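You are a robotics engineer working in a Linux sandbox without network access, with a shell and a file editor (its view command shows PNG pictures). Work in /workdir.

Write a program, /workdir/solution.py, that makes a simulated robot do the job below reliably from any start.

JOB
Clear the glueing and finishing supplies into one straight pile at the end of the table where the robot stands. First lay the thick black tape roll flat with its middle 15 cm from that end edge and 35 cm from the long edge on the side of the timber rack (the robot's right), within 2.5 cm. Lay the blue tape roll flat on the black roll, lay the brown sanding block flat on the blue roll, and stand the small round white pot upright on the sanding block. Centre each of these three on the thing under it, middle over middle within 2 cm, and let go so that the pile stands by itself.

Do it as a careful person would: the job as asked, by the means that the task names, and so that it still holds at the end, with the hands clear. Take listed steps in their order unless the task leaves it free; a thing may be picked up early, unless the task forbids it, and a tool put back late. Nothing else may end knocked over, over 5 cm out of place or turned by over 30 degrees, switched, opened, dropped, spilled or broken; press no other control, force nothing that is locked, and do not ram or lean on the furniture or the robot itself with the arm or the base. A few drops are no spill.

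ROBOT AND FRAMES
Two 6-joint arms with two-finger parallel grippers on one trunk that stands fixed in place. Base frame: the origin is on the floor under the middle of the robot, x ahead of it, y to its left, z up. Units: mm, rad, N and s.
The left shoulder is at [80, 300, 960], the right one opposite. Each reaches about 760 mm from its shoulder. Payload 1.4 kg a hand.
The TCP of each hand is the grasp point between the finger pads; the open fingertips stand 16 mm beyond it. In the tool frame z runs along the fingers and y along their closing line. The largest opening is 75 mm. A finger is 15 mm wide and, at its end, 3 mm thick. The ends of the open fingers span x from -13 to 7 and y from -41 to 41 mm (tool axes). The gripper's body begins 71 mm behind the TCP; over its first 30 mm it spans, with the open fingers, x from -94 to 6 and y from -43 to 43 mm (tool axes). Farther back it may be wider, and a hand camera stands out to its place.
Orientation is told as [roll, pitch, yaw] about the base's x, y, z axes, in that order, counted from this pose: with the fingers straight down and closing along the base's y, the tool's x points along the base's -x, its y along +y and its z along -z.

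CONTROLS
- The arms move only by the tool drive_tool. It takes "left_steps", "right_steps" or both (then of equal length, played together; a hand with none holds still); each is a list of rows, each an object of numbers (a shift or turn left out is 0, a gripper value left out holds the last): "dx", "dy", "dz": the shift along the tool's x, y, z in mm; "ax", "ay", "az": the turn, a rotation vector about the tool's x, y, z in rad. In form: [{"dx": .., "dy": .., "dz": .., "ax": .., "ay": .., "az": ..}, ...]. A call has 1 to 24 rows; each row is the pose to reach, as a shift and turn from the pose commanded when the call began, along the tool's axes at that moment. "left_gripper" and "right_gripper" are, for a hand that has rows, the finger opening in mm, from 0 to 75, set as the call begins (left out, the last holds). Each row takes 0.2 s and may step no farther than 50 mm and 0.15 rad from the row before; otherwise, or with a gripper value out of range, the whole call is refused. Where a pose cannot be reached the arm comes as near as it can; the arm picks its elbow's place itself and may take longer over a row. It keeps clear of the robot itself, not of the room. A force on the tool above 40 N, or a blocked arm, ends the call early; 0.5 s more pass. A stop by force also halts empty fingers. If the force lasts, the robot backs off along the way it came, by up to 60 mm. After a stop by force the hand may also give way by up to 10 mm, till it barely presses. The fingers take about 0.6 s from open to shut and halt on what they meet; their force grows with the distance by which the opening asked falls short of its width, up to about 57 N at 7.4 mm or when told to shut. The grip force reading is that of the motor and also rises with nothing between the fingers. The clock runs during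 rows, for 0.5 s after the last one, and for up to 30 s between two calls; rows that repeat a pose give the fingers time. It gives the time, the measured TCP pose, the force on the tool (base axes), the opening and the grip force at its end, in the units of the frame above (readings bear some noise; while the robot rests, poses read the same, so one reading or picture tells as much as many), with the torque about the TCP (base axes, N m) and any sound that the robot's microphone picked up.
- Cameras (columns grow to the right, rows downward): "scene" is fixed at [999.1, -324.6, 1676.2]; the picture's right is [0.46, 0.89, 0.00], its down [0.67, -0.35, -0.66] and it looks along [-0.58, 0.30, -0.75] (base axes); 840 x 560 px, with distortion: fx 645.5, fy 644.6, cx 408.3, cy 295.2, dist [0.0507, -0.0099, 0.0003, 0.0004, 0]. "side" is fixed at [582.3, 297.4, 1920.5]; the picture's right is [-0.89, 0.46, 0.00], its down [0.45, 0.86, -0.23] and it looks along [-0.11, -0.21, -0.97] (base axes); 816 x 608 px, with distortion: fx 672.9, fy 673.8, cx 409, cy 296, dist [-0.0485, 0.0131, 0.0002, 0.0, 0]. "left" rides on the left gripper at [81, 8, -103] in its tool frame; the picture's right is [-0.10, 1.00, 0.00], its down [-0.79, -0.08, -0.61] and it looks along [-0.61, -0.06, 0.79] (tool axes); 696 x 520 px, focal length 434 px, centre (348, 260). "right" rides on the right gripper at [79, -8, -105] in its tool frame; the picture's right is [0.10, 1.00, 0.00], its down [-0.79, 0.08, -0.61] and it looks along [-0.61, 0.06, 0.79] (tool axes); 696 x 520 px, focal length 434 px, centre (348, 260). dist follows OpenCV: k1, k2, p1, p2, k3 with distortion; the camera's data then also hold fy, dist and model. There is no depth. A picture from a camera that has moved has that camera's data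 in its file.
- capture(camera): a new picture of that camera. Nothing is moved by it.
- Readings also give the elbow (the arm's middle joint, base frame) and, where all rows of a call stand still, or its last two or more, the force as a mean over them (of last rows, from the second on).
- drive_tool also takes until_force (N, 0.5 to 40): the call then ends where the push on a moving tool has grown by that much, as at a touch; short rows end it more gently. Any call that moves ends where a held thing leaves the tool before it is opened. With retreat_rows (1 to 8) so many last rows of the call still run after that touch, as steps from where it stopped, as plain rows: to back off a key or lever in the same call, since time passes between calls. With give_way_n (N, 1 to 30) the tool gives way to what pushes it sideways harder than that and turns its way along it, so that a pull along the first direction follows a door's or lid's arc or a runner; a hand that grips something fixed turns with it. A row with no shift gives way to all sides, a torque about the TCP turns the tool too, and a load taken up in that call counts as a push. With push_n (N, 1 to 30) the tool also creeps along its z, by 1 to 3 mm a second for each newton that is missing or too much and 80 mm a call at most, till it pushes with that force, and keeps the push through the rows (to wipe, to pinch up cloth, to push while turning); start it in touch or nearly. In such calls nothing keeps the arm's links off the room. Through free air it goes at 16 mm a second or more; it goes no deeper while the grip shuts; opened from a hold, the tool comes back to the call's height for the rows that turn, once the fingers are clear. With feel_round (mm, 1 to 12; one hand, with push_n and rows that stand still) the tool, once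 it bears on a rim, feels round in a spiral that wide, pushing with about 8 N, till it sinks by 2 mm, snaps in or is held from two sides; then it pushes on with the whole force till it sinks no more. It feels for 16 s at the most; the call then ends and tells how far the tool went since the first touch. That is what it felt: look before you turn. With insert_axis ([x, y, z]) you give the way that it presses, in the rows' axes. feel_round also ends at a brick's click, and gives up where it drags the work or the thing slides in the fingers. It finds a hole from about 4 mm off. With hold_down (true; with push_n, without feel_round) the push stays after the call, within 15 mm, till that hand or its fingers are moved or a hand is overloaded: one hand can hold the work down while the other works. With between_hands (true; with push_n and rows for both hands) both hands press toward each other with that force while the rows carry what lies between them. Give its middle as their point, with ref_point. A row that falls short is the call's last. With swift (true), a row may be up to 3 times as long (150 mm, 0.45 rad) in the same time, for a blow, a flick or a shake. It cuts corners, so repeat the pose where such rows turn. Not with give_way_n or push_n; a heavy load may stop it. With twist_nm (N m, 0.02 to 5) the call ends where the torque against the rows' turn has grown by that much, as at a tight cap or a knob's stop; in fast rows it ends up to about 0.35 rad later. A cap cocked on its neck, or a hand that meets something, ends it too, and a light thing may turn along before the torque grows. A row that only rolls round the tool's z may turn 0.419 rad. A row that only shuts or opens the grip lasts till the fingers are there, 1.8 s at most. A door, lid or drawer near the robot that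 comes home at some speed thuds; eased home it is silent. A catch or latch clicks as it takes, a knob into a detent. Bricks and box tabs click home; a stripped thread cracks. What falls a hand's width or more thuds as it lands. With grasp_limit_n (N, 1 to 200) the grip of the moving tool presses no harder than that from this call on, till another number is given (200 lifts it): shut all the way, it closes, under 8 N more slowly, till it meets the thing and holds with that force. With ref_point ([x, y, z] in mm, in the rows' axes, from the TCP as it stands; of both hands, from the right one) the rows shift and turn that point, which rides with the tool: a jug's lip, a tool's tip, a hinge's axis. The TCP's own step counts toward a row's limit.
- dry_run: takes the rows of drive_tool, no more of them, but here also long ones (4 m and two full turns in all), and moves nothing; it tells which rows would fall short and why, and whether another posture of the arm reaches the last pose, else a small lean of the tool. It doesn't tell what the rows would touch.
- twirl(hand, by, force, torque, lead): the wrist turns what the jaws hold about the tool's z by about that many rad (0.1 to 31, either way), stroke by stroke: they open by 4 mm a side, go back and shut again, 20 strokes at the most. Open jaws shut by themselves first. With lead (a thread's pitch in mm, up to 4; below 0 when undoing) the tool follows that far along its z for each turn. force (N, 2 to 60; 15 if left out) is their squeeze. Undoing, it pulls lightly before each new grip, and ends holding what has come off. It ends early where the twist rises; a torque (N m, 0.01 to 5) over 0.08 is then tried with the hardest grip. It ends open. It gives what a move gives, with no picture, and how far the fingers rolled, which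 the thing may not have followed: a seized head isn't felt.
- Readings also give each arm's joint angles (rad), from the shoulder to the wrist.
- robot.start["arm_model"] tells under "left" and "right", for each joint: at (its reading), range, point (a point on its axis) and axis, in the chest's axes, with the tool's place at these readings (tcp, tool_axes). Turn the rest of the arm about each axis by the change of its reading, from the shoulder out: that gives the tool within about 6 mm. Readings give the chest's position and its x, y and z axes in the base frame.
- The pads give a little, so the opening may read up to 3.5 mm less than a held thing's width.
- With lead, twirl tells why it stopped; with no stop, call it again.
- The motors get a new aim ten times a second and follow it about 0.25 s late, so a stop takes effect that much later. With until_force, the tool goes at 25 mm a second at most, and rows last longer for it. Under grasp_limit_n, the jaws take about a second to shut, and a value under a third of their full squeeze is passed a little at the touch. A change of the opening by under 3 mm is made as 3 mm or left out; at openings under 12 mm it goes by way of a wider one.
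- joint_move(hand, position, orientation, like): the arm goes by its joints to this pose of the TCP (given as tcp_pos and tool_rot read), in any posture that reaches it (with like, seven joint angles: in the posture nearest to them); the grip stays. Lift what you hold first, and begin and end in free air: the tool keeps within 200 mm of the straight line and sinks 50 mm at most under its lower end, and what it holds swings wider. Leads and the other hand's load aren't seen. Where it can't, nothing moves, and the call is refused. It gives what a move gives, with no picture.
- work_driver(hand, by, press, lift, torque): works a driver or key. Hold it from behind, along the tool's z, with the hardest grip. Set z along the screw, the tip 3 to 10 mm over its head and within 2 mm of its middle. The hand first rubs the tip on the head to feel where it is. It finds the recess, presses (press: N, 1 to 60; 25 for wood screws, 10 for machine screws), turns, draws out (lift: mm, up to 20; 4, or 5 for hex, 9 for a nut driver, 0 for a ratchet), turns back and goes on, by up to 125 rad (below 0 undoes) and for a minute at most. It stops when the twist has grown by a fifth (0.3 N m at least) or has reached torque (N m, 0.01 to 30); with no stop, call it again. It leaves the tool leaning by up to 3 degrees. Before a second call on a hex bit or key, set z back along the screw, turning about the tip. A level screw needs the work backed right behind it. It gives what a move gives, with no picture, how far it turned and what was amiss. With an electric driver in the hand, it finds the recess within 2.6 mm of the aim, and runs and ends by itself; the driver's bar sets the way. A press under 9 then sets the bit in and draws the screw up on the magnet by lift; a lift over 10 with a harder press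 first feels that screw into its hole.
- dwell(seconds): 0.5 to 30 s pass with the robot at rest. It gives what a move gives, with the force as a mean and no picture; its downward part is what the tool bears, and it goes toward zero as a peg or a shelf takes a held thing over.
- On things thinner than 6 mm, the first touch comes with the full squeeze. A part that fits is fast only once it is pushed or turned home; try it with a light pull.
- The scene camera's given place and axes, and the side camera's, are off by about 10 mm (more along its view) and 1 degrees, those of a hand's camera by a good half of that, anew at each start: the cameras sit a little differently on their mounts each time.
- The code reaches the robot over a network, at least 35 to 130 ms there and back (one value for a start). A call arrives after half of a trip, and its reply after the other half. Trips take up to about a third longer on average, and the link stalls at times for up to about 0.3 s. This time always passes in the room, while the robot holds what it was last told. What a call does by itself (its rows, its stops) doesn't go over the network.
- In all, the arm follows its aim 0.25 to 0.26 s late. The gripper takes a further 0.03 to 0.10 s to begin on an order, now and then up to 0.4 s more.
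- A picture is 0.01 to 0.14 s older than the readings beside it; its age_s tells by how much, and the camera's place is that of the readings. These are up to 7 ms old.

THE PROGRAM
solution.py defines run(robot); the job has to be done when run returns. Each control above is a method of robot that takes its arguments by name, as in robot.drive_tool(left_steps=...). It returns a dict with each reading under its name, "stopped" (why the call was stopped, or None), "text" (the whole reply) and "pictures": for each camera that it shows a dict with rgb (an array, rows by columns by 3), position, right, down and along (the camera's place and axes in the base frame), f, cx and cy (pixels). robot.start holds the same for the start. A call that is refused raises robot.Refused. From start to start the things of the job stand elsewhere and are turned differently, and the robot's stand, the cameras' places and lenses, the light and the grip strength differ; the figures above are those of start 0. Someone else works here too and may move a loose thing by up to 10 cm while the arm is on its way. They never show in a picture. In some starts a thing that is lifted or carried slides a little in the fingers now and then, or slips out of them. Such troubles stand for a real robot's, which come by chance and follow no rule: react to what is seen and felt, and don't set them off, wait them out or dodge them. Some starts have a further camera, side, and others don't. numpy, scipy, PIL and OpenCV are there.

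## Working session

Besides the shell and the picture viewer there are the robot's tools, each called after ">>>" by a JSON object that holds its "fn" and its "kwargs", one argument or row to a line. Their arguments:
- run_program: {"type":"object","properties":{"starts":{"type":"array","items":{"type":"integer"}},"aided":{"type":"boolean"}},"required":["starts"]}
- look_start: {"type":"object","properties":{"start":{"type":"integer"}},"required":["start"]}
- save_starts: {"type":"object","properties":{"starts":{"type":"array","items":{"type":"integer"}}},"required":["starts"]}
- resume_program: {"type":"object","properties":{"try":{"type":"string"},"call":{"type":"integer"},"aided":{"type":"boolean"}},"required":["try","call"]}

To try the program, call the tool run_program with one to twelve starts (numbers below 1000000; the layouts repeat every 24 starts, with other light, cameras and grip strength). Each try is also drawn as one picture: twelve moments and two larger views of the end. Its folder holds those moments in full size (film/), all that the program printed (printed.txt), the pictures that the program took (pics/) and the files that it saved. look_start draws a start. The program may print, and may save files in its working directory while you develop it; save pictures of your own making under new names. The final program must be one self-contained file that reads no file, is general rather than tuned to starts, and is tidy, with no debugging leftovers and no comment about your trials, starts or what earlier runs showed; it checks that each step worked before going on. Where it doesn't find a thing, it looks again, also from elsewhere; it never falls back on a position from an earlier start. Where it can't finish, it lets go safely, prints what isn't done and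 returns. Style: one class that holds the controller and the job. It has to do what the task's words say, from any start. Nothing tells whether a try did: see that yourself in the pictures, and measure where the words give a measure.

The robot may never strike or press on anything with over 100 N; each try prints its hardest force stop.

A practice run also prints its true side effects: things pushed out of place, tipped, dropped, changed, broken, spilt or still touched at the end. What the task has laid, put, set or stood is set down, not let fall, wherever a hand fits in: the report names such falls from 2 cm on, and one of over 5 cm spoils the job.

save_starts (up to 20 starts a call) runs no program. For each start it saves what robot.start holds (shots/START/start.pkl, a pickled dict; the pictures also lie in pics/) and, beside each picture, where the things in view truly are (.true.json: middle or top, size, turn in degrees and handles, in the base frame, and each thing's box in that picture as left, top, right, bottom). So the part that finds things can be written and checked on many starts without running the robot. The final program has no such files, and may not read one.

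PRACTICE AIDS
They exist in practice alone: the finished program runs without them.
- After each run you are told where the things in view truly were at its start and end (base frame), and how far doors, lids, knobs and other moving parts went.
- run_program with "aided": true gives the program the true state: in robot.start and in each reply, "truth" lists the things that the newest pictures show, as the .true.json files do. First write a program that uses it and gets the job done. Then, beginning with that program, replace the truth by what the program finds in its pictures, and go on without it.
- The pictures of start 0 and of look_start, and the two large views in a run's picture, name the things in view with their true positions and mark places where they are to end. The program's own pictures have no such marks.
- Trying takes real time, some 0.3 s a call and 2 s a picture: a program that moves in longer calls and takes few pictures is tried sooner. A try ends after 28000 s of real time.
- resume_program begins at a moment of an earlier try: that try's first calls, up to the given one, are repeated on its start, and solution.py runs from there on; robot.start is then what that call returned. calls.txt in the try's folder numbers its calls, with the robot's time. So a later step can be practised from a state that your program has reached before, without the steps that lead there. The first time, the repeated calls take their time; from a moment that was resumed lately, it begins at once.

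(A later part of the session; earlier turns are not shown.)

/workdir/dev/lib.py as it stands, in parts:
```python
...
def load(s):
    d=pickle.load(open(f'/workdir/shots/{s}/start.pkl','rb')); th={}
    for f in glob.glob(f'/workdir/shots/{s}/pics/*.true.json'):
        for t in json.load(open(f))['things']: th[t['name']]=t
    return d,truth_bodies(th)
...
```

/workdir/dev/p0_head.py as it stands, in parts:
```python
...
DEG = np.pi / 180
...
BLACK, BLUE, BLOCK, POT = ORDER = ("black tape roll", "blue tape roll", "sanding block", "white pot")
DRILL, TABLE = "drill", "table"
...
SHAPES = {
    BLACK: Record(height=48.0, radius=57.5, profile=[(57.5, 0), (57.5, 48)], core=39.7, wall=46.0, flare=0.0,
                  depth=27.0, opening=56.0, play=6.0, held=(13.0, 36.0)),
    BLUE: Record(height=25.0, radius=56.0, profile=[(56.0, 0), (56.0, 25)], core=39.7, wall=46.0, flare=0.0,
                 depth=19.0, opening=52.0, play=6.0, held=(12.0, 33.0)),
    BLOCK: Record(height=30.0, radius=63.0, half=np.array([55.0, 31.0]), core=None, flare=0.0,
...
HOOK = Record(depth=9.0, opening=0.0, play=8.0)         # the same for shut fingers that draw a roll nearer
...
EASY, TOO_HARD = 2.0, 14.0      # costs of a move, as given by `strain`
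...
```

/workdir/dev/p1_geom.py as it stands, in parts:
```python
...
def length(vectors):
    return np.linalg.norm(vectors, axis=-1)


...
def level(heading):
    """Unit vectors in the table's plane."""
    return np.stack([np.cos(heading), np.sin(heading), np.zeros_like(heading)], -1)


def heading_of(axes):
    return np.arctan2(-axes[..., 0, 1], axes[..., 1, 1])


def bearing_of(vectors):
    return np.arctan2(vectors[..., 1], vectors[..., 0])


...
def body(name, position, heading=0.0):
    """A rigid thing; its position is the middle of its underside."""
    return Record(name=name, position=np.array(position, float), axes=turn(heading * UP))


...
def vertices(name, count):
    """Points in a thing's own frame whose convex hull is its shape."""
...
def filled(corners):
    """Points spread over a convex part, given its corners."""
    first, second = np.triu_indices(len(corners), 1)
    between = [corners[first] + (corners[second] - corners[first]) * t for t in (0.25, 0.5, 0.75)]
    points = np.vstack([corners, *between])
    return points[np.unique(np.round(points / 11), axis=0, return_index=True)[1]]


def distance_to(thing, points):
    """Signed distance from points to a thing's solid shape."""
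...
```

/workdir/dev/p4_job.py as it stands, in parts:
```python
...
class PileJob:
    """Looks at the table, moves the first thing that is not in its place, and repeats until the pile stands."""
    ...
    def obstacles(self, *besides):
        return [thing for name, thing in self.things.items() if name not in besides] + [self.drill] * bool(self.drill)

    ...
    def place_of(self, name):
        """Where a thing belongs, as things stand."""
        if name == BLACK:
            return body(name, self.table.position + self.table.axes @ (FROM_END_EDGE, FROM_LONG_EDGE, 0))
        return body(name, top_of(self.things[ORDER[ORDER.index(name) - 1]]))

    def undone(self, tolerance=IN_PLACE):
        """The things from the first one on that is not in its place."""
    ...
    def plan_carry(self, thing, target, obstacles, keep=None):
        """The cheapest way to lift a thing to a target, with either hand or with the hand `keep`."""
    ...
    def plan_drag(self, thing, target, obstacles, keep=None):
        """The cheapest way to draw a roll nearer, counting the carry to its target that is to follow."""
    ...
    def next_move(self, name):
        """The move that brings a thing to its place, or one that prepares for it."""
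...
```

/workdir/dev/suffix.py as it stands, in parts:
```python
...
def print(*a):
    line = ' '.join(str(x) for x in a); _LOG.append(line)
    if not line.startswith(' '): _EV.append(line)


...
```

```bash
cd /workdir/dev && cat p2_vision.py
```

```text
# ---------------------------------------------------------------- pictures

def ramp(values, none, full):
    return np.clip((values - none) / (full - none), 0, 1)


def camera_pose(picture):
    return pose_of(picture["position"], squared(np.transpose([picture["right"], picture["down"], picture["along"]])))


def view_of(picture, pose):
    """A picture with its camera; the columns of the pose's axes are right, down and along."""
    rgb = cv2.GaussianBlur(picture["rgb"].astype(np.float32), (0, 0), 0.7)
    return Record(position=pose.position.copy(), axes=pose.axes.copy(), rgb=rgb,
                  free=np.ones(rgb.shape[:2], np.float32), centre=np.array([picture["cx"], picture["cy"]]),
                  focal=np.array([picture["f"], picture.get("fy", picture["f"])]),
                  dist=np.array(picture.get("dist", np.zeros(5)), float))


def project(view, points):
    """Pixels of points, and their depths. What lies behind the camera lands far outside the picture."""
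    local = (points - view.position) @ view.axes
    depth = local[..., 2]
    flat = local[..., :2] / np.maximum(depth, 1)[..., None]
    if view.dist.any():
        k1, k2, p1, p2, k3 = view.dist
        x, y = np.clip(flat[..., 0], -1, 1), np.clip(flat[..., 1], -1, 1)
        r2 = x * x + y * y
        flat = flat * (1 + r2 * (k1 + r2 * (k2 + r2 * k3)))[..., None] + np.stack(
            [2 * p1 * x * y + p2 * (r2 + 2 * x * x), p1 * (r2 + 2 * y * y) + 2 * p2 * x * y], -1)
    return np.clip(flat * view.focal + view.centre, -2e4, 2e4), depth


def sample(image, pixels):
    """Values of an image at pixels; 0 outside it."""
    flat = pixels.reshape(-1, 2).astype(np.float32)
    grid = np.pad(flat, ((0, 512 - len(flat) % 512), (0, 0))).reshape(-1, 512, 2)
    values = cv2.remap(image, grid, None, cv2.INTER_LINEAR).reshape(-1, *image.shape[2:])
    return values[:len(flat)].reshape(pixels.shape[:-1] + image.shape[2:])


def mask_out(view, parts, centres, radii):
    """Marks the robot's own convex parts and balls as hiding the picture."""
    for part in parts:
        pixels, depth = project(view, part)
        if depth.min() > 10:
            cv2.fillConvexPoly(view.free, cv2.convexHull(pixels.astype(np.int32)), 0)
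    for pixel, depth, radius in zip(*project(view, centres), radii):
        if depth > 2 * radius:
            cv2.circle(view.free, tuple(pixel.astype(int).tolist()), int(radius * view.focal[0] / depth), 0, -1)
    view.free = cv2.erode(view.free, np.ones((5, 5), np.uint8), borderValue=0)


def tones(rgb):
    """Brightness, blue against yellow, and red against green, all as logarithms."""
    log = np.log(rgb + 6)
    return np.stack([log.mean(-1), log[..., 2] - log[..., :2].mean(-1), log[..., 0] - log[..., 1]], -1)


def table_tone(view):
    """The colour of the table ahead of the robot, or None if too little of it shows."""
    points = np.stack(np.meshgrid(np.arange(480, 860, 10.0), np.arange(-240, 420, 10.0), TABLE_TOP), -1)
    pixels = project(view, points.reshape(-1, 3))[0]
    seen = tones(sample(view.rgb, pixels[sample(view.free, pixels) > 0.99]))
    if len(seen) < 100:
        return None
    return np.median(seen[seen[:, 0] >= np.percentile(seen[:, 0], 30)], 0)


def likeness(view, wood):
    """For each thing a map, from 0 to 1, of how much a pixel has its colour, judged against the table's."""
    light, blue, red = np.moveaxis(tones(view.rgb) - wood.astype(np.float32), -1, 0)
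    is_blue = ramp(blue, 0.33, 0.48) * ramp(red, -0.08, -0.14)
    is_green = ramp(red, -0.12, -0.18) * ramp(blue, 0.12, 0.04)
    dark = np.maximum(ramp(light, -0.85, -1.15), ramp(light, -0.35, -0.55) * ramp(blue, 0.06, 0.12))
    pale, hue = blue - 1.5 * red, blue + 1.3 * red
    return {BLUE: is_blue, DRILL: is_green,
            BLACK: dark * ramp(red, -0.16, -0.11) * ramp(red, 0.14, 0.09) * ramp(blue, -0.14, -0.06),
            BLOCK: ramp(red, 0.08, 0.13) * ramp(red, 0.46, 0.36) * ramp(hue, -0.17, -0.08) * ramp(hue, 0.18, 0.1),
            POT: ramp(pale - 0.12 * light, 0.07, 0.15) * ramp(pale, 0.38, 0.33) * ramp(light, -1.05, -0.7)
            * ramp(red, -0.16, -0.11),
            TABLE: ramp(red, -0.06, -0.03) * ramp(red, 0.11, 0.07) * ramp(blue, 0.14, 0.08)
            * ramp(blue, -0.24, -0.15) * ramp(light, -1.0, -0.6)}


def hidden(view, points, thing, others):
    """Which points of a thing lie behind one of the others."""
    things = [other for other in others if other.name != thing.name]
    way = view.position - points
    steps = np.minimum(np.arange(3, 330, 9.0), length(way)[:, None])
    rays = points[:, None] + steps[..., None] * (way / length(way)[:, None])[:, None]
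    return np.any([np.zeros(len(points), bool)] + [(distance_to(t, rays) < 0.5).any(1) for t in things], 0)


def normals_of(view, points, tangents, outward):
    """Unit normals in the picture to a curve, on the side that `outward` points to."""
    pixels = project(view, points)[0]
    along = project(view, points + 0.1 * tangents)[0] - pixels
    normals = along[:, ::-1] * [-1, 1] / np.maximum(length(along), 1e-9)[:, None]
    return normals * np.sign((normals * (project(view, points + 0.1 * outward)[0] - pixels)).sum(1))[:, None]


def outline(view, thing):
    """Points on the edges that a thing shows (in its own frame) and the picture's normals that lead out of it.

    Also tells which of them lie on the pot's near rim, where only the brightness changes.
    """
    def placed(points):
        return thing.position + points @ thing.axes.T

    if thing.name == TABLE:
        steps = np.arange(10, 800, 10.0)[:, None]
        along = np.repeat(np.eye(3)[:2], len(steps), 0)
        points = along * np.tile(steps, (2, 1))
        normals = normals_of(view, placed(points), along @ thing.axes.T, -along[:, [1, 0, 2]] @ thing.axes.T)
        return points, normals, np.zeros(len(points), bool)
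    shape, corners = SHAPES[thing.name], vertices(thing.name, 72)
    pixels, depth = project(view, placed(corners))
    if depth.min() < 15:
        return np.zeros((0, 3)), np.zeros((0, 2)), np.zeros(0, bool)
    hull = cv2.convexHull(pixels.astype(np.float32), returnPoints=False)[:, 0]
    sides = pixels[np.roll(hull, -1)] - pixels[hull]
    ends = np.cumsum(length(sides))
    marks = (np.arange(80) + 0.5) * ends[-1] / 80
    side = np.searchsorted(ends, marks)
    left = ((ends[side] - marks) / length(sides)[side])[:, None]
    points = left * corners[hull[side]] + (1 - left) * corners[np.roll(hull, -1)[side]]
    normals = sides[side, ::-1] * [1, -1] / length(sides)[side, None]
    normals *= np.sign(((pixels[hull[side]] - pixels.mean(0)) * normals).sum(1))[:, None]
    eye = (view.position - thing.position) @ thing.axes - shape.height * UP
    inner = np.zeros((0, 3))
    if shape.core and eye[2] > 0.08 * length(eye):
        inner = circle(shape.core, shape.height, 36)
    if thing.name == POT and eye[2] > 0.2 * length(eye):
        inner = circle(POT_INNER_RIM, shape.height, 72)
        inner = inner[inner[:, :2] @ eye[:2] > 0.3 * POT_INNER_RIM * length(eye[:2])]
        distinct = points[:, 2] > 0.7 * shape.height
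        points, normals = points[distinct], normals[distinct]
    inward = -inner * [1, 1, 0] @ thing.axes.T / 40
    normals = np.vstack([normals, normals_of(view, placed(inner), np.cross(thing.axes[:, 2], inward), inward)])
    return np.vstack([points, inner]), normals, (np.arange(len(normals)) >= len(points)) & (thing.name == POT)


def scan(view, like, pixels, normals, span, rim):
    """Along each normal: offsets, the contrast there, and how well the colour `like` ends there (on a rim: darkens)."""
    offsets = np.arange(-span - 2.5, span + 2.6, 0.5)
    lines = pixels[:, None] + normals[:, None] * offsets[:, None]
    rgb, inside, free = sample(view.rgb, lines), sample(like, lines), sample(view.free, lines)
    brightness = uniform_filter1d(rgb.mean(2), 21, axis=1)[:, 5:-5, None]
    change = (rgb[:, 6:-4] - rgb[:, 4:-6]) / (brightness + 15)
    grey, rim = change.mean(-1), np.reshape(rim, (-1, 1))
    contrast = np.where(rim, (-grey).clip(0), np.hypot(grey, 2.5 * length(change - grey[..., None])))
    score = contrast * np.where(rim, inside[:, 10:], inside[:, :-10] * (1 - 0.85 * inside[:, 10:]))
    return offsets[5:-5], contrast, score * free[:, :-10] * free[:, 10:]


def find_edges(view, like, pixels, normals, span, rim=False):
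    """The best edge along each normal, and whether there is one."""
    offsets, contrast, score = scan(view, like, pixels, normals, span, rim)
    rows = np.arange(len(pixels))
    best = (score * (1 - 0.3 * abs(offsets) / span)).argmax(1)
    around = np.clip(best[:, None] + np.arange(-3, 4), 0, len(offsets) - 1)
    weights = contrast[rows[:, None], around]
    weights = np.maximum(weights - 0.6 * weights.max(1)[:, None], 0) + 1e-9
    offset = (weights * offsets[around]).sum(1) / weights.sum(1)
    return pixels + normals * offset[:, None], score[rows, best] > FAINTEST_EDGE


def match(view, thing, span, others=()):
    """Pairs the visible points of a thing's outline with edges in the picture."""
    points, normals, rim = outline(view, thing)
    placed = thing.position + points @ thing.axes.T
    pixels = project(view, placed)[0]
    visible = np.all([sample(view.free, pixels + side * normals) > 0.99 for side in (-3, 3)], 0)
    visible[visible] = ~hidden(view, placed[visible], thing, others)
    edges, found = find_edges(view, view.like[thing.name], pixels[visible], normals[visible], span, rim[visible])
    near = max(1.5, 0.8 * view.focal[0] / length(thing.position - view.position))
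    close = found & (length(edges - pixels[visible]) < near)
    seen, support = visible.sum() / max(len(visible), 1), close.sum() / max(visible.sum(), 1)
    return Record(view=view, thing=thing, points=points[visible][found], normals=normals[visible][found],
                  edges=edges[found], seen=seen, support=support, merit=support * min(1, 0.5 + seen),
                  good=support > 0.55 and seen > 0.18)


def pinned(pairs, thing):
    """A match of a thing's copy, made over to the thing itself."""
    spin = heading_of(thing.axes.T @ pairs.thing.axes)
    spin = np.pi * np.round(spin / np.pi) if thing.name == BLOCK else spin
    return Record(**{**vars(pairs), "thing": thing, "points": pairs.points @ turn(spin * UP).T})


def loose(items, shift, swing, pivot):
    """Lets a fit move cameras or things as one, by about `shift` along and `swing` about the axes through `pivot`."""
    return Record(items=items, slack=np.r_[np.broadcast_to(shift, 3), np.broadcast_to(swing, 3)].clip(1e-6),
                  pivot=np.array(pivot, float), moved=np.zeros(6))


def sliding(thing, shift):
    """Lets a fit move a thing on its level."""
    return loose([thing], (shift, shift, 0), (0, 0, 10 * DEG * (thing.name in (BLOCK, TABLE))), thing.position)


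def budge(unknown, step):
    """Moves an unknown by a step that is given in units of its slack."""
    step = step * unknown.slack
    for item in unknown.items:
        item.position = unknown.pivot + step[:3] + turn(step[3:]) @ (item.position - unknown.pivot)
        item.axes = turn(step[3:]) @ item.axes
    unknown.pivot += step[:3]
    unknown.moved += step / unknown.slack


def leverage(view, thing, points, normals, unknowns):
    """For points of a thing: their pixels, how far the unknowns' slack moves them along the normals, and the noise."""
    placed = thing.position + points @ thing.axes.T
    pixels, depth = project(view, placed)
    slope = np.stack([((project(view, placed + 0.01 * step)[0] - pixels) * normals).sum(1) / 0.01
                      for step in np.eye(3)], 1)
    slopes = [sum((item is thing) - (item is view) for item in unknown.items) * unknown.slack
              * np.hstack([slope, np.cross(placed - unknown.pivot, slope)]) for unknown in unknowns]
    return pixels, np.hstack(slopes), np.hypot(1.2, view.focal[0] / depth)


def adjust(matches, unknowns, tolerance, rounds=4):
    """Moves the unknown cameras and things so that the outlines lie on their edges (robust least squares)."""
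    for _ in range(rounds):
        system = INERTIA * np.eye(6 * len(unknowns))
        pull = -INERTIA * np.concatenate([unknown.moved for unknown in unknowns])
        for pairs in matches:
            pixels, slopes, noise = leverage(pairs.view, pairs.thing, pairs.points, pairs.normals, unknowns)
            error = ((pairs.edges - pixels) * pairs.normals).sum(1)
            weights = 1 / (noise * (1 + (error / tolerance) ** 2)) ** 2
            system += slopes.T @ (weights[:, None] * slopes)
            pull += slopes.T @ (weights * error)
        for unknown, step in zip(unknowns, np.linalg.solve(system, pull).reshape(-1, 6)):
            budge(unknown, step)


def search(view, things, unknown, others, span, spread):
    """Moves a camera or thing to where most of the outlines find edges, trying many starts at once."""
    slopes, options = [np.zeros((0, 6))], [np.zeros((0, 3))]
    for thing in things:
        points, normals, rim = outline(view, thing)
        pixels, slope, noise = leverage(view, thing, points, normals, [unknown])
        offsets, _, score = scan(view, view.like[thing.name], pixels, normals, span, rim)
        score[(score < maximum_filter1d(score, 13, axis=1)) | (score < 2 * FAINTEST_EDGE)] = 0
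        best = np.argsort(-score, 1)[:, :3]
        useful = score.any(1) & ~hidden(view, thing.position + points @ thing.axes.T, thing, others)
        options.append((np.where(np.take_along_axis(score, best, 1), offsets[best], 1e4) / noise[:, None])[useful])
        slopes.append((slope / noise[:, None])[useful])
    slopes, options = np.vstack(slopes), np.vstack(options)
    squares = (slopes[:, :, None] * slopes[:, None]).reshape(-1, 36)
    steps = np.random.default_rng(0).normal(size=(100, 6)) * np.linspace(0, spread, 100)[:, None]
    for tolerance in (6, 4, 3, 2, 1.5, 1, 1):
        errors = options - (steps @ slopes.T)[..., None]
        error = np.take_along_axis(errors, abs(errors).argmin(2)[..., None], 2)[..., 0]
        weights = 1 / (1 + (error / tolerance) ** 2) ** 2
        pull = (weights * error) @ slopes - INERTIA * (steps + unknown.moved)
        steps += np.linalg.solve((weights @ squares).reshape(-1, 6, 6) + INERTIA * np.eye(6), pull[..., None])[..., 0]
    budge(unknown, steps[(weights.sum(1) - length(steps + unknown.moved) ** 2).argmax()])


def fit(view, things, unknown, others, reach):
    """Fits a camera, or one thing, to a picture in which the outlines may be `reach` pixels off."""
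    search(view, things, unknown, others, reach, 1.6)
    search(view, things, unknown, others, max(reach / 3, 6), 0.5)
    for span in (5, 3):
        adjust([match(view, thing, span, others) for thing in things], [unknown], 0.7 * span, 2)


def colour_scores(view, name, places, headings):
    """How well a thing's colour fills its shape, and stops there, if it stood at each of the places."""
    shape = SHAPES[name]
    outward = circle(1, 0, 16)
    rim = shape.radius * outward
    if name == BLOCK:
        rim = np.array([(x, y, 0) for x in (-1, -0.5, 0, 0.5, 1) for y in (-1, -0.4, 0.4, 1)
                        if (abs(x) == 1) != (abs(y) == 1)])
        outward, rim = np.trunc(rim), rim * [*shape.half, 0]
    axes = Rotation.from_rotvec(headings[:, None] * UP).as_matrix().transpose(0, 2, 1)
    rim, outward = places[:, None] + rim @ axes, outward @ axes
    facing = ((view.position - rim) * outward).sum(-1, keepdims=True) > 0
    top = rim - 8 * outward + shape.height * UP
    wall = np.where(facing, rim - 5 * outward + 0.4 * shape.height * UP, top)
    centre = 0.7 * places[:, None] + 0.3 * rim + shape.height * UP
    halo = rim + 11 * outward + ~facing * shape.height * UP
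    inside, outside = ([top, wall], [halo, centre[:, ::2]]) if shape.core else ([top, wall, centre], [halo])
    means = []
    for group, doubt in ((inside, 0.0), (outside, 0.3)):
        pixels = project(view, np.concatenate(group, 1))[0]
        free, like = sample(view.free, pixels), sample(view.like[name], pixels)
        spare = 0.15 * free.shape[1]
        means.append(((free * like).sum(1) + spare * doubt) / (free.sum(1) + spare))
    return means[0] - means[1]


def track(view, thing, shift, swing, others):
    """Fits a copy of a thing that is expected within about `shift` of its pose, and returns its match."""
    thing = Record(**vars(thing))
    unknown = loose([thing], shift, (swing, swing, 0.2 * (thing.name == BLOCK)), middle(thing))
    fit(view, [thing], unknown, others, min(2 * shift * view.focal[0] / length(middle(thing) - view.position), 70))
    return match(view, thing, 3, others)


def locate(view, name, places, swing, others):
    """The best fit of a thing among candidate places in one picture, or None if it is not there."""
    headings = np.arange(0, 180, 15) * DEG if name == BLOCK else np.zeros(1)
    pixels = project(view, places + SHAPES[name].height / 2 * UP)[0]
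    places = places[(abs(pixels - view.centre) < view.centre + 80).all(1)]
    if not len(places):
        return None
    scores = np.array([colour_scores(view, name, places, np.full(len(places), h)) for h in headings])
    heading, score = headings[scores.argmax(0)], scores.max(0)
    results = []
    for _ in range(3):
        best = score.argmax()
        result = score[best] > 0.3 and track(view, body(name, places[best], heading[best]), 10, swing, others)
        if result and result.good and result.seen > 0.25:
            result.merit += 0.5 * score[best]
            results.append(result)
            if result.merit > 1.1:
                break
        score[length((places - places[best])[:, :2]) < 45] = 0
    return max(results, key=lambda result: result.merit, default=None)


def grid(centre, half, step, heights=(0,)):
    """Candidate places round a centre."""
    xs, ys = (np.arange(-(h // step), h // step + 1) * step for h in np.broadcast_to(half, 2))
    return np.array(centre, float) + np.stack(np.meshgrid(xs, ys, np.array(heights, float)), -1).reshape(-1, 3)


def locate_table(views):
    """The table as a frame at its near right corner, from the two lines along which the wood ends."""
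    steps, across = np.arange(0, 700, 12.0), np.arange(-260, 261, 4.0)
    best = None
    for heading in np.arange(-8, 8.1, 1) * DEG:
        origin, axes = np.array([420.0, -380.0, TABLE_TOP]), turn(heading * UP)
        corner, total = origin.copy(), []
        for normal, along, start in ((axes[:, 0], axes[:, 1], 120), (axes[:, 1], axes[:, 0], 30)):
            points = origin + across[:, None, None] * normal + (start + steps)[:, None] * along
            score = 0
            for view in views:
                pixels = [project(view, points + side * normal)[0] for side in (6, 14, -6, -14)]
                free = np.prod([sample(view.free, p) for p in pixels], 0)
                wood = [sample(view.like[TABLE], p) for p in pixels]
                score = score + (free * (np.minimum(*wood[:2]) - np.maximum(*wood[2:]))).clip(-0.1).sum(1)
            corner += across[score.argmax()] * normal
            total.append(score.max())
        if best is None or sum(total) > sum(best[0]):
            best = total, body(TABLE, corner, heading)
    return best[1] if min(best[0]) > 5 else None


def locate_drill(views):
    """The pose at which the drill's green shell and its dark ends best cover their colours, or None."""
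    shell = [(x, 24 * np.cos(a), 198 + 24 * np.sin(a)) for x in (-52, -30, 20, 42) for a in np.arange(0, 6, np.pi / 4)]
    shell += [(x, y, 50) for x in (-44, -15, 15, 42) for y in (-27, 27)]
    ends = [(x, y, 198) for x in (-80, -72, 60, 96, 108) for y in (-9, 9)]
    ends += [(x, y, 12) for x in (-52, 52) for y in (-33, 33)]

    def best_of(places, headings):
        axes = Rotation.from_rotvec(headings[:, None] * UP).as_matrix().transpose(0, 2, 1)
        score = 0
        for points, colour, weight in ((shell, DRILL, 1), (ends, BLACK, 0.5)):
            covered, shown = 0, 0.2 * len(points)
            for view in views:
                pixels = project(view, places[:, None, None] + np.array(points, float) @ axes)[0]
                free = sample(view.free, pixels)
                covered, shown = covered + (free * sample(view.like[colour], pixels)).sum(-1), shown + free.sum(-1)
            score = score + weight * covered / shown
        place, heading = np.nonzero(score > score.max() - 0.03)
        mean = np.angle(np.exp(1j * headings[heading]).sum())
        return score.max(), body(DRILL, places[place].mean(0), mean)

    places = grid((620, 60, TABLE_TOP), (260, 560), 10)
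    green = sum(sample(view.like[DRILL], project(view, places + (198 + up) * UP)[0])
                for view in views for up in (-15, 0, 15))
    if green.max() < 1:
        return None
    _, rough = best_of(places[np.argsort(-green)[:300]], np.arange(0, 360, 12) * DEG)
    score, drill = best_of(grid(rough.position, 18, 3), heading_of(rough.axes) + np.arange(-15, 16, 3) * DEG)
    return drill if score > 0.4 else None


def calibrate_on_fingers(view, gap):
    """Corrects the pose of a hand's camera, given in the tool's frame, until the fingers' outline fits."""
    corners = np.array([(7, 21.3, -50), (7, 6.35, -14), (7, 1.75, 12.3), (7, -0.9, 12.3), (-8.4, 0, 14.3),
                        (-42, 0, -35)]) + [0, gap / 2, 0]
    points, tangents = [], []
    for side in (1, -1):
        line = corners * [1, side, 1]
        for a, b, count in zip(line, line[1:], (12, 8, 3, 5, 12)):
            points.append(a + (b - a) * np.linspace(0.15, 0.85, count)[:, None])
            tangents.append(np.tile(side * (b - a) / length(b - a), (count, 1)))
    points, tangents = np.vstack(points), np.vstack(tangents)
    light = tones(view.rgb)[..., 0]
    dark = ramp(light - np.percentile(light, 75), -0.25, -0.6)
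    tool, camera = pose_of(np.zeros(3), np.eye(3)), loose([view], 10, DEG, view.position)
    for span in (60, 40, 25, 15, 8, 5, 3, 3):
        pixels = project(view, points)[0]
        along = project(view, points + 0.1 * tangents)[0] - pixels
        normals = along[:, ::-1] * [-1, 1] / length(along)[:, None]
        edges, found = find_edges(view, dark, pixels, normals, span)
        adjust([Record(view=view, thing=tool, points=points[found], normals=normals[found], edges=edges[found])],
               [camera], 0.7 * span)
    return np.mean(found & (length(edges - pixels) < 1.5)) > 0.7
```

```bash
cd /workdir/dev && nproc && cat > t5.py <<'EOF'
from lib import *
np.set_printoptions(precision=0,suppress=True)
def job_for(s):
    d,T=load(s); j=PileJob(Record(start=d)); j.table=T[TABLE]; j.drill=T[DRILL]; j.things={n:T[n] for n in ORDER}; return j
def show(m):
    if not getattr(m,'hand',None): return 'NONE c%.1f'%m.cost
    return '%s%s %s c%.1f p%.0f h%.0f %s'%(m.name.split()[0],'-DRAG%.0f'%length(m.pull) if m.grip is HOOK else '',m.hand.name[0],m.cost,np.arcsin(m.hold.axes[0,0,2]*0+np.hypot(*m.hold.axes[0,:2,2]))/DEG,m.heading/DEG,m.target.position[:2])
def apply(j,m):
    if m.grip is HOOK: j.things[m.name]=body(m.name,j.things[m.name].position+m.pull)
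    else:
        t=body(m.name,m.target.position,bearing_of(m.target.position-m.hand.arm.base)); j.things[m.name]=t
def one(s):
    j=job_for(s); line='%2d'%s; t=time.time()
    for k in range(9):
        n=(j.undone() or [None])[0]
        if not n: break
        m=j.next_move(n); line+=' | '+show(m)
        if m.cost>TOO_HARD: break
        apply(j,m)
    return line+' %.0fs'%(time.time()-t)
if __name__=='__main__':
    from multiprocessing import Pool
    with Pool(4) as p:
        for l in p.imap(one,[s for s in range(24) if s!=7]): print(l,flush=True)
EOF
OMP_NUM_THREADS=1 OPENBLAS_NUM_THREADS=1 timeout 550 python3 t5.py
```

```text
2
 0 | black r c0.2 p42 h32 [550. -10.] | blue l c0.6 p46 h8 [550. -10.] | sanding l c0.3 p44 h0 [550. -10.] | white r c0.3 p47 h-8 [550. -10.] 1s
 1 | black r c0.3 p49 h32 [550. -10.] | blue l c0.2 p44 h-16 [550. -10.] | sanding l c2.6 p49 h0 [550. -10.] | white r c0.3 p47 h0 [550. -10.] 22s
 2 | black r c0.5 p52 h32 [550. -10.] | blue l c0.2 p42 h0 [550. -10.] | sanding l c0.4 p44 h0 [550. -10.] | white r c0.3 p47 h0 [550. -10.] 2s
 3 | black r c0.2 p39 h16 [550. -10.] | blue l c0.2 p42 h-16 [550. -10.] | sanding l c0.3 p44 h0 [550. -10.] | white r c0.3 p47 h-8 [550. -10.] 2s
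 4 | black r c0.3 p46 h40 [550. -10.] | blue l c0.3 p39 h8 [550. -10.] | sanding l c0.6 p44 h0 [550. -10.] | white r c0.3 p47 h0 [550. -10.] 2s
 5 | black r c0.5 p52 h0 [550. -10.] | blue l c0.5 p42 h-32 [550. -10.] | sanding l c0.3 p44 h0 [550. -10.] | white r c0.3 p47 h8 [550. -10.] 2s
 6 | black r c0.2 p42 h8 [550.  40.] | blue l c0.2 p42 h-16 [550.  40.] | sanding l c1.9 p46 h0 [550.  40.] | white l c0.2 p44 h-40 [550.  40.] 2s
 8 | black r c0.3 p46 h24 [550. -60.] | sanding l c1.7 p36 h0 [470.  75.] | blue l c0.4 p46 h-32 [550. -60.] | sanding l c0.4 p46 h-29 [550. -60.] | white r c0.2 p42 h-8 [550. -60.] 28s
 9 | black r c0.5 p52 h24 [600. -10.] | blue l c0.6 p49 h-16 [600. -10.] | sanding l c1.0 p49 h0 [600. -10.] | white r c0.5 p54 h0 [600. -10.] 1s
10 | black r c0.2 p39 h-8 [550. -60.] | sanding l c1.7 p36 h0 [470.  75.] | blue l c0.3 p46 h-16 [550. -60.] | sanding l c0.4 p46 h-29 [550. -60.] | white r c0.2 p42 h-8 [550. -60.] 30s
11 | black r c0.2 p42 h24 [550. -10.] | blue l c0.6 p42 h-32 [550. -10.] | sanding l c0.3 p44 h0 [550. -10.] | white r c0.3 p47 h-8 [550. -10.] 2s
12 | black r c0.2 p42 h0 [550. -60.] | blue l c1.0 p44 h-32 [550. -60.] | sanding r c0.5 p42 h0 [550. -60.] | white r c0.2 p42 h-8 [550. -60.] 2s
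13 | black r c0.3 p46 h0 [600. -10.] | blue l c0.7 p49 h0 [600. -10.] | sanding l c0.7 p49 h0 [600. -10.] | white r c0.5 p54 h-8 [600. -10.] 1s
14 | black r c0.2 p39 h-8 [550. -60.] | blue l c0.3 p46 h-16 [550. -60.] | sanding r c0.5 p44 h0 [550. -60.] | white r c0.2 p42 h0 [550. -60.] 3s
15 | black r c0.3 p39 h-8 [ 550. -110.] | blue l c1.6 p49 h8 [ 550. -110.] | sanding r c0.6 p42 h0 [ 550. -110.] | white r c0.2 p39 h-16 [ 550. -110.] 2s
16 | black r c0.3 p44 h16 [550. -60.] | sanding l c2.2 p46 h0 [470.  75.] | blue l c0.3 p46 h-24 [550. -60.] | sanding l c0.4 p46 h-29 [550. -60.] | white r c0.2 p42 h-8 [550. -60.] 26s
17 | black r c0.2 p39 h-8 [ 550. -110.] | sanding l c2.2 p36 h0 [470.  25.] | blue l c0.8 p49 h-16 [ 550. -110.] | sanding l c1.1 p49 h-34 [ 550. -110.] | white r c0.2 p39 h-8 [ 550. -110.] 37s
18 | black r c0.1 p36 h16 [550. -10.] | blue l c1.6 p39 h-40 [550. -10.] | sanding l c0.3 p44 h0 [550. -10.] | white r c0.3 p47 h-8 [550. -10.] 2s
19 | black r c0.2 p39 h24 [550. -10.] | blue l c0.5 p44 h0 [550. -10.] | sanding l c1.2 p49 h0 [550. -10.] | white r c0.3 p47 h-8 [550. -10.] 2s
20 | black r c0.2 p39 h24 [550. -60.] | blue l c0.5 p46 h0 [550. -60.] | sanding l c0.5 p46 h0 [550. -60.] | white r c0.2 p42 h-8 [550. -60.] 2s
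21 | black r c0.1 p36 h24 [ 550. -110.] | sanding l c3.2 p46 h0 [470.  25.] | blue l c0.8 p49 h-32 [ 550. -110.] | sanding l c1.1 p49 h-34 [ 550. -110.] | white r c0.2 p39 h-16 [ 550. -110.] 23s
22 | black r c0.2 p46 h24 [550. -60.] | sanding l c1.7 p36 h0 [470.  75.] | blue l c0.4 p46 h-16 [550. -60.] | sanding l c0.4 p46 h-29 [550. -60.] | white r c0.2 p42 h-8 [550. -60.] 23s
23 | black l c0.2 p39 h-40 [600.  90.] | blue l c0.7 p49 h-32 [600.  90.] | sanding l c0.2 p44 h0 [600.  90.] | white r c1.6 p37 h0 [ 520. -135.] | white l c0.3 p49 h-32 [600.  90.] 20s
```

```bash
cd /workdir/dev && cat > t14.py <<'EOF'
from t5 import *
def case(a):
    s,k,seed=a
    rng=np.random.default_rng(seed); j=job_for(s); name=ORDER[k]; t=time.time()
    for n in ORDER[:k]: j.things[n]=j.place_of(n)
    th=j.things[name]
    for _ in range(200):
        new=body(name,th.position+rng.uniform(50,100)*level(np.array(rng.uniform(0,2*np.pi))),heading_of(th.axes)+(name==BLOCK)*rng.uniform(-.3,.3))
        loc=(new.position-j.table.position)@j.table.axes
        if min(loc[:2])<SHAPES[name].radius: continue
        rim=filled(vertices(name,16))@new.axes.T+new.position
        if min(distance_to(o,rim).min() for o in j.obstacles(name))>10: break
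    j.things[name]=new; line='%2d %s seed %d %s->%s'%(s,name.split()[0],seed,th.position[:2],new.position[:2]); worst=0
    for i in range(9):
        n=(j.undone() or [None])[0]
        if not n: break
        m=j.next_move(n); line+=' | '+show(m); worst=max(worst,m.cost)
        if m.cost>TOO_HARD: break
        apply(j,m)
    return (worst if not j.undone() else 999),line+' %.0fs'%(time.time()-t)
if __name__=='__main__':
    from multiprocessing import Pool
    base=int(sys.argv[1]); cases=[(s,k,base+100*s+k) for s in range(24) if s!=7 for k in range(4)]
    with Pool(2) as p:
        for w,l in p.imap(case,cases): print('%.1f'%w,l,flush=True)
EOF
OMP_NUM_THREADS=1 OPENBLAS_NUM_THREADS=1 timeout 570 python3 t14.py 0 > /tmp/d0.txt; wc -l /tmp/d0.txt; awk '$1>3.3' /tmp/d0.txt | cut -c1-330
```

```text
92 /tmp/d0.txt
3.4  6 blue seed 601 [669. 240.]->[760. 242.] | blue-DRAG80 l c3.4 p54 h0 [550.  40.] | blue l c0.2 p44 h-16 [550.  40.] | sanding l c1.9 p46 h0 [550.  40.] | white l c0.2 p44 h-40 [550.  40.] 8s
999.0  6 sanding seed 602 [530. 145.]->[607. 149.] | sanding l c18.3 p32 h6 [605. 175.] 11s
5.1  9 blue seed 901 [692. 153.]->[771. 120.] | blue-DRAG80 l c5.1 p60 h-8 [600. -10.] | blue l c0.7 p49 h8 [600. -10.] | sanding l c1.0 p49 h0 [600. -10.] | white r c0.5 p54 h0 [600. -10.] 3s
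5.2 10 blue seed 1001 [669. 140.]->[749. 148.] | blue-DRAG80 l c5.2 p60 h8 [550. -60.] | blue l c2.0 p44 h-24 [550. -60.] | sanding l c0.5 p46 h0 [550. -60.] | white r c0.2 p42 h-8 [550. -60.] 6s
4.1 11 blue seed 1101 [664. 180.]->[749. 221.] | blue-DRAG60 l c4.1 p60 h16 [550. -10.] | sanding l c1.8 p36 h0 [470. 125.] | blue l c0.5 p49 h-8 [550. -10.] | sanding l c0.2 p44 h-23 [550. -10.] | white r c0.3 p47 h-8 [550. -10.] 15s
3.5 15 blue seed 1501 [638.  46.]->[696.  40.] | blue-DRAG40 l c3.5 p54 h-16 [ 550. -110.] | blue l c0.9 p49 h-32 [ 550. -110.] | sanding r c0.6 p42 h0 [ 550. -110.] | white r c0.2 p39 h-16 [ 550. -110.] 12s
3.5 17 blue seed 1701 [657.  90.]->[633. 156.] | sanding l c3.5 p36 h0 [470.  25.] | blue l c2.2 p49 h16 [ 550. -110.] | sanding l c1.1 p49 h-34 [ 550. -110.] | white r c0.2 p39 h-8 [ 550. -110.] 23s
4.1 18 blue seed 1801 [665. 185.]->[741. 217.] | blue-DRAG40 l c4.1 p57 h24 [550. -10.] | sanding l c2.3 p42 h0 [470. 125.] | blue l c0.8 p49 h-16 [550. -10.] | sanding l c0.2 p44 h-23 [550. -10.] | white r c0.3 p47 h-8 [550. -10.] 16s
999.0 18 sanding seed 1802 [507. 177.]->[565. 229.] | sanding l c72.1 p29 h-5 [515. 170.] 15s
7.0 21 blue seed 2101 [658.  50.]->[712. 128.] | sanding l c7.0 p46 h0 [470.  25.] | blue-DRAG80 l c4.6 p60 h16 [ 550. -110.] | blue l c1.1 p49 h-16 [ 550. -110.] | sanding l c1.1 p49 h-34 [ 550. -110.] | white r c0.2 p39 h-16 [ 550. -110.] 34s
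999.0 22 blue seed 2201 [661. 140.]->[715. 207.] | blue l c28.1 p54 h8 [550. -60.] 3s
```

```bash
cd /workdir/dev && cat > t15.py <<'EOF'
from t5 import *
for s in range(24):
    if s==7: continue
    j=job_for(s)
    print(s,' '.join('%s %s'%(n.split()[0],j.things[n].position[:2]) for n in ORDER),'blockh %.0f'%(heading_of(j.things[BLOCK].axes)/DEG),'drill',j.drill.position[:2],'%.0f'%(heading_of(j.drill.axes)/DEG),'table',j.table.position[:2])
EOF
python3 t15.py
```

```text
0 black [623. -88.] blue [649. 159.] sanding [499. 176.] white [ 447. -295.] blockh -0 drill [539. 346.] 80 table [ 400. -360.]
1 black [652. -57.] blue [658. 150.] sanding [523. 225.] white [ 512. -229.] blockh -0 drill [539. 346.] 80 table [ 400. -360.]
2 black [ 665. -170.] blue [641. 190.] sanding [473. 222.] white [ 514. -198.] blockh -0 drill [539. 346.] 80 table [ 400. -360.]
3 black [ 644. -201.] blue [636. 200.] sanding [477. 118.] white [ 486. -297.] blockh -0 drill [539. 346.] 80 table [ 400. -360.]
4 black [638. -43.] blue [638. 139.] sanding [479. 238.] white [ 578. -181.] blockh -0 drill [539. 346.] 80 table [ 400. -360.]
5 black [ 658. -115.] blue [663. 186.] sanding [501. 153.] white [ 511. -167.] blockh -0 drill [539. 346.] 80 table [ 400. -360.]
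6 black [ 608. -191.] blue [669. 240.] sanding [530. 145.] white [ 438. -171.] blockh -0 drill [539. 396.] 80 table [ 400. -310.]
8 black [ 662. -123.] blue [668.  96.] sanding [474. 126.] white [ 491. -283.] blockh -0 drill [539. 296.] 80 table [ 400. -410.]
9 black [ 693. -120.] blue [692. 153.] sanding [549. 231.] white [ 554. -243.] blockh -0 drill [589. 346.] 80 table [ 450. -360.]
10 black [ 629. -272.] blue [669. 140.] sanding [443. 116.] white [ 459. -292.] blockh -0 drill [539. 296.] 80 table [ 400. -410.]
11 black [ 631. -116.] blue [664. 180.] sanding [482. 153.] white [ 504. -269.] blockh -0 drill [539. 346.] 80 table [ 400. -360.]
12 black [ 647. -140.] blue [650. 133.] sanding [462.  88.] white [ 437. -259.] blockh -0 drill [539. 296.] 80 table [ 400. -410.]
13 black [ 671. -221.] blue [683. 180.] sanding [543. 217.] white [ 519. -282.] blockh -0 drill [589. 346.] 80 table [ 450. -360.]
14 black [ 650. -272.] blue [650. 146.] sanding [502.  61.] white [ 456. -198.] blockh -0 drill [539. 296.] 80 table [ 400. -410.]
15 black [ 631. -291.] blue [638.  46.] sanding [510.   9.] white [ 481. -319.] blockh -0 drill [539. 246.] 80 table [ 400. -460.]
16 black [ 656. -249.] blue [665. 123.] sanding [515. 134.] white [ 486. -251.] blockh -0 drill [539. 296.] 80 table [ 400. -410.]
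17 black [ 647. -327.] blue [657.  90.] sanding [470.  59.] white [ 486. -254.] blockh -0 drill [539. 246.] 80 table [ 400. -460.]
18 black [ 518. -127.] blue [665. 185.] sanding [507. 177.] white [ 458. -287.] blockh -0 drill [539. 346.] 80 table [ 400. -360.]
19 black [577. -39.] blue [669. 129.] sanding [534. 107.] white [ 477. -290.] blockh -0 drill [539. 346.] 80 table [ 400. -360.]
20 black [ 613. -104.] blue [625. 110.] sanding [484. 144.] white [ 508. -303.] blockh -0 drill [539. 296.] 80 table [ 400. -410.]
21 black [ 586. -131.] blue [658.  50.] sanding [534.  86.] white [ 487. -301.] blockh -0 drill [539. 246.] 80 table [ 400. -460.]
22 black [ 655. -112.] blue [661. 140.] sanding [443. 124.] white [ 584. -296.] blockh -0 drill [539. 296.] 80 table [ 400. -410.]
23 black [562.   4.] blue [713. 267.] sanding [506. 222.] white [ 564. -182.] blockh -0 drill [589. 446.] 80 table [ 450. -260.]
```

>>> {"fn": "look_start", "kwargs": {
  "start": 6
}}

```text
clock: 0.0
left_tcp_pos: [306.3, 299.7, 884.9]
left_tool_rot: [0.003, -0.003, -0.011]
left_ft_force: [0.3, -0.4, 0.3]
left_ft_torque: [-0.01, -0.01, 0.03]
left_finger_gap: 75.0
left_finger_force: 0.1
left_joint angles: [0.005, 0.138, 0.0, 2.063, 0.937, 1.574, -0.005]
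left_elbow: [116.0, 300.1, 1221.0]
right_tcp_pos: [306.0, -300.0, 884.1]
right_tool_rot: [-0.005, -0.002, 0.007]
right_ft_force: [-0.4, 0.4, 1.5]
right_ft_torque: [-0.02, -0.01, 0.04]
right_finger_gap: 75.0
right_finger_force: 0.1
right_joint angles: [0.003, 0.14, 0.0, 2.065, 0.934, 1.576, -0.002]
right_elbow: [116.9, -300.1, 1220.9]
chest position: [-0.0, -0.0, 960.0]
chest axes: [[1.0, 0.0, 0.0], [0.0, 1.0, 0.0], [0.0, 0.0, 1.0]]
pictures: runs/009_start6/pics/000_scene.png, runs/009_start6/pics/000_right.png, runs/009_start6/pics/000_left.png, runs/009_start6/pics/000_side.png
```

View /workdir/runs/009_start6/pics/000_side.png

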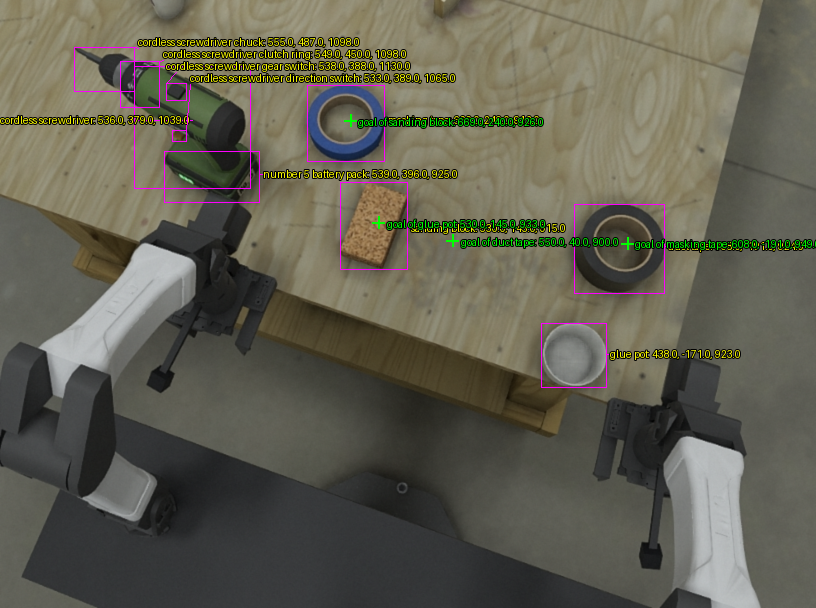

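```bash
cd /workdir/dev && cat > t16.py <<'EOF'
from t5 import *
def run_case(s,k,pos,extra={}):
    j=job_for(s); name=ORDER[k]
    for n in ORDER[:k]: j.things[n]=j.place_of(n)
    j.things[name]=body(name,[*pos,900]); line='%d'%s
    for n,p in extra.items(): j.things[n]=body(n,[*p,900])
    return j
def finish(j):
    line=''; t=time.time()
    for i in range(9):
        n=(j.undone() or [None])[0]
        if not n: break
        m=j.next_move(n); line+=' | '+show(m)
        if m.cost>TOO_HARD: break
        apply(j,m)
    print(line,'%.0fs'%(time.time()-t))
def why(j,name):
    th=j.things[name]; tg=j.place_of(name)
    for skip in [()]+[(o.name,) for o in j.obstacles(name)]+[tuple(o.name for o in j.obstacles(name))]:
        obs=[o for o in j.obstacles() if o.name not in skip]
        print('   without',skip,show(j.plan_carry(th,tg,obs)), SHAPES[name].core and show(j.plan_drag(th,tg,obs)) if len(obs)>1 else '')
if __name__=='__main__':
  for c in [(15,1,(705,-28)),(6,2,(607,149)),(18,2,(565,229)),(22,1,(715,207))]:
    j=run_case(*c); print(c); why(j,ORDER[c[1]]); finish(j)
EOF
OMP_NUM_THREADS=1 python3 t16.py
```

```text
(15, 1, (705, -28))
   without () blue r c110.8 p54 h32 [ 550. -110.] blue-DRAG60 l c5.8 p60 h-40 [ 550. -110.]
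   without ('black tape roll',) blue r c51.4 p54 h40 [ 550. -110.] blue-DRAG80 r c3.0 p54 h32 [ 550. -110.]
   without ('sanding block',) blue r c110.7 p54 h32 [ 550. -110.] blue-DRAG80 l c4.0 p60 h-32 [ 550. -110.]
   without ('white pot',) blue r c110.8 p54 h32 [ 550. -110.] blue-DRAG60 l c5.8 p60 h-40 [ 550. -110.]
   without ('drill',) blue r c110.8 p54 h32 [ 550. -110.] blue-DRAG80 l c4.2 p60 h-48 [ 550. -110.]
   without ('black tape roll', 'sanding block', 'white pot', 'drill') blue r c51.4 p54 h40 [ 550. -110.] 
 | sanding l c5.7 p39 h0 [470.  25.] | blue-DRAG80 l c4.1 p60 h-32 [ 550. -110.] | blue l c1.1 p49 h-56 [ 550. -110.] | sanding l c1.1 p49 h-34 [ 550. -110.] | white r c0.2 p39 h-16 [ 550. -110.] 39s
(6, 2, (607, 149))
   without () sanding l c16.5 p44 h0 [550.  40.] None
   without ('black tape roll',) sanding l c16.5 p44 h0 [550.  40.] None
   without ('blue tape roll',) sanding l c3.4 p39 h0 [550.  40.] None
   without ('white pot',) sanding l c16.5 p44 h0 [550.  40.] None
   without ('drill',) sanding l c16.5 p44 h0 [550.  40.] None
   without ('black tape roll', 'blue tape roll', 'white pot', 'drill') sanding l c0.2 p39 h0 [550.  40.] 
 | sanding l c15.4 p24 h0 [605. 175.] 11s
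(18, 2, (565, 229))
   without () sanding l c57.8 p54 h0 [550. -10.] None
   without ('black tape roll',) sanding l c57.8 p54 h0 [550. -10.] None
   without ('blue tape roll',) sanding l c57.8 p54 h0 [550. -10.] None
   without ('white pot',) sanding l c57.8 p54 h0 [550. -10.] None
   without ('drill',) sanding l c0.2 p44 h0 [550. -10.] None
   without ('black tape roll', 'blue tape roll', 'white pot', 'drill') sanding l c0.2 p44 h0 [550. -10.] 
 | sanding l c57.8 p54 h0 [550. -10.] 11s
(22, 1, (715, 207))
   without () blue l c26.3 p54 h8 [550. -60.] blue-DRAG60 l c4.6 p60 h40 [550. -60.]
   without ('black tape roll',) blue l c26.3 p54 h8 [550. -60.] blue-DRAG80 l c4.1 p60 h40 [550. -60.]
   without ('sanding block',) blue l c26.3 p54 h8 [550. -60.] blue-DRAG80 l c3.9 p60 h24 [550. -60.]
   without ('white pot',) blue l c26.3 p54 h8 [550. -60.] blue-DRAG60 l c4.6 p60 h40 [550. -60.]
   without ('drill',) blue l c1.0 p49 h8 [550. -60.] blue-DRAG40 l c2.4 p48 h-8 [550. -60.]
   without ('black tape roll', 'sanding block', 'white pot', 'drill') blue l c1.0 p49 h8 [550. -60.] 
 | blue l c26.3 p54 h8 [550. -60.] 3s
```

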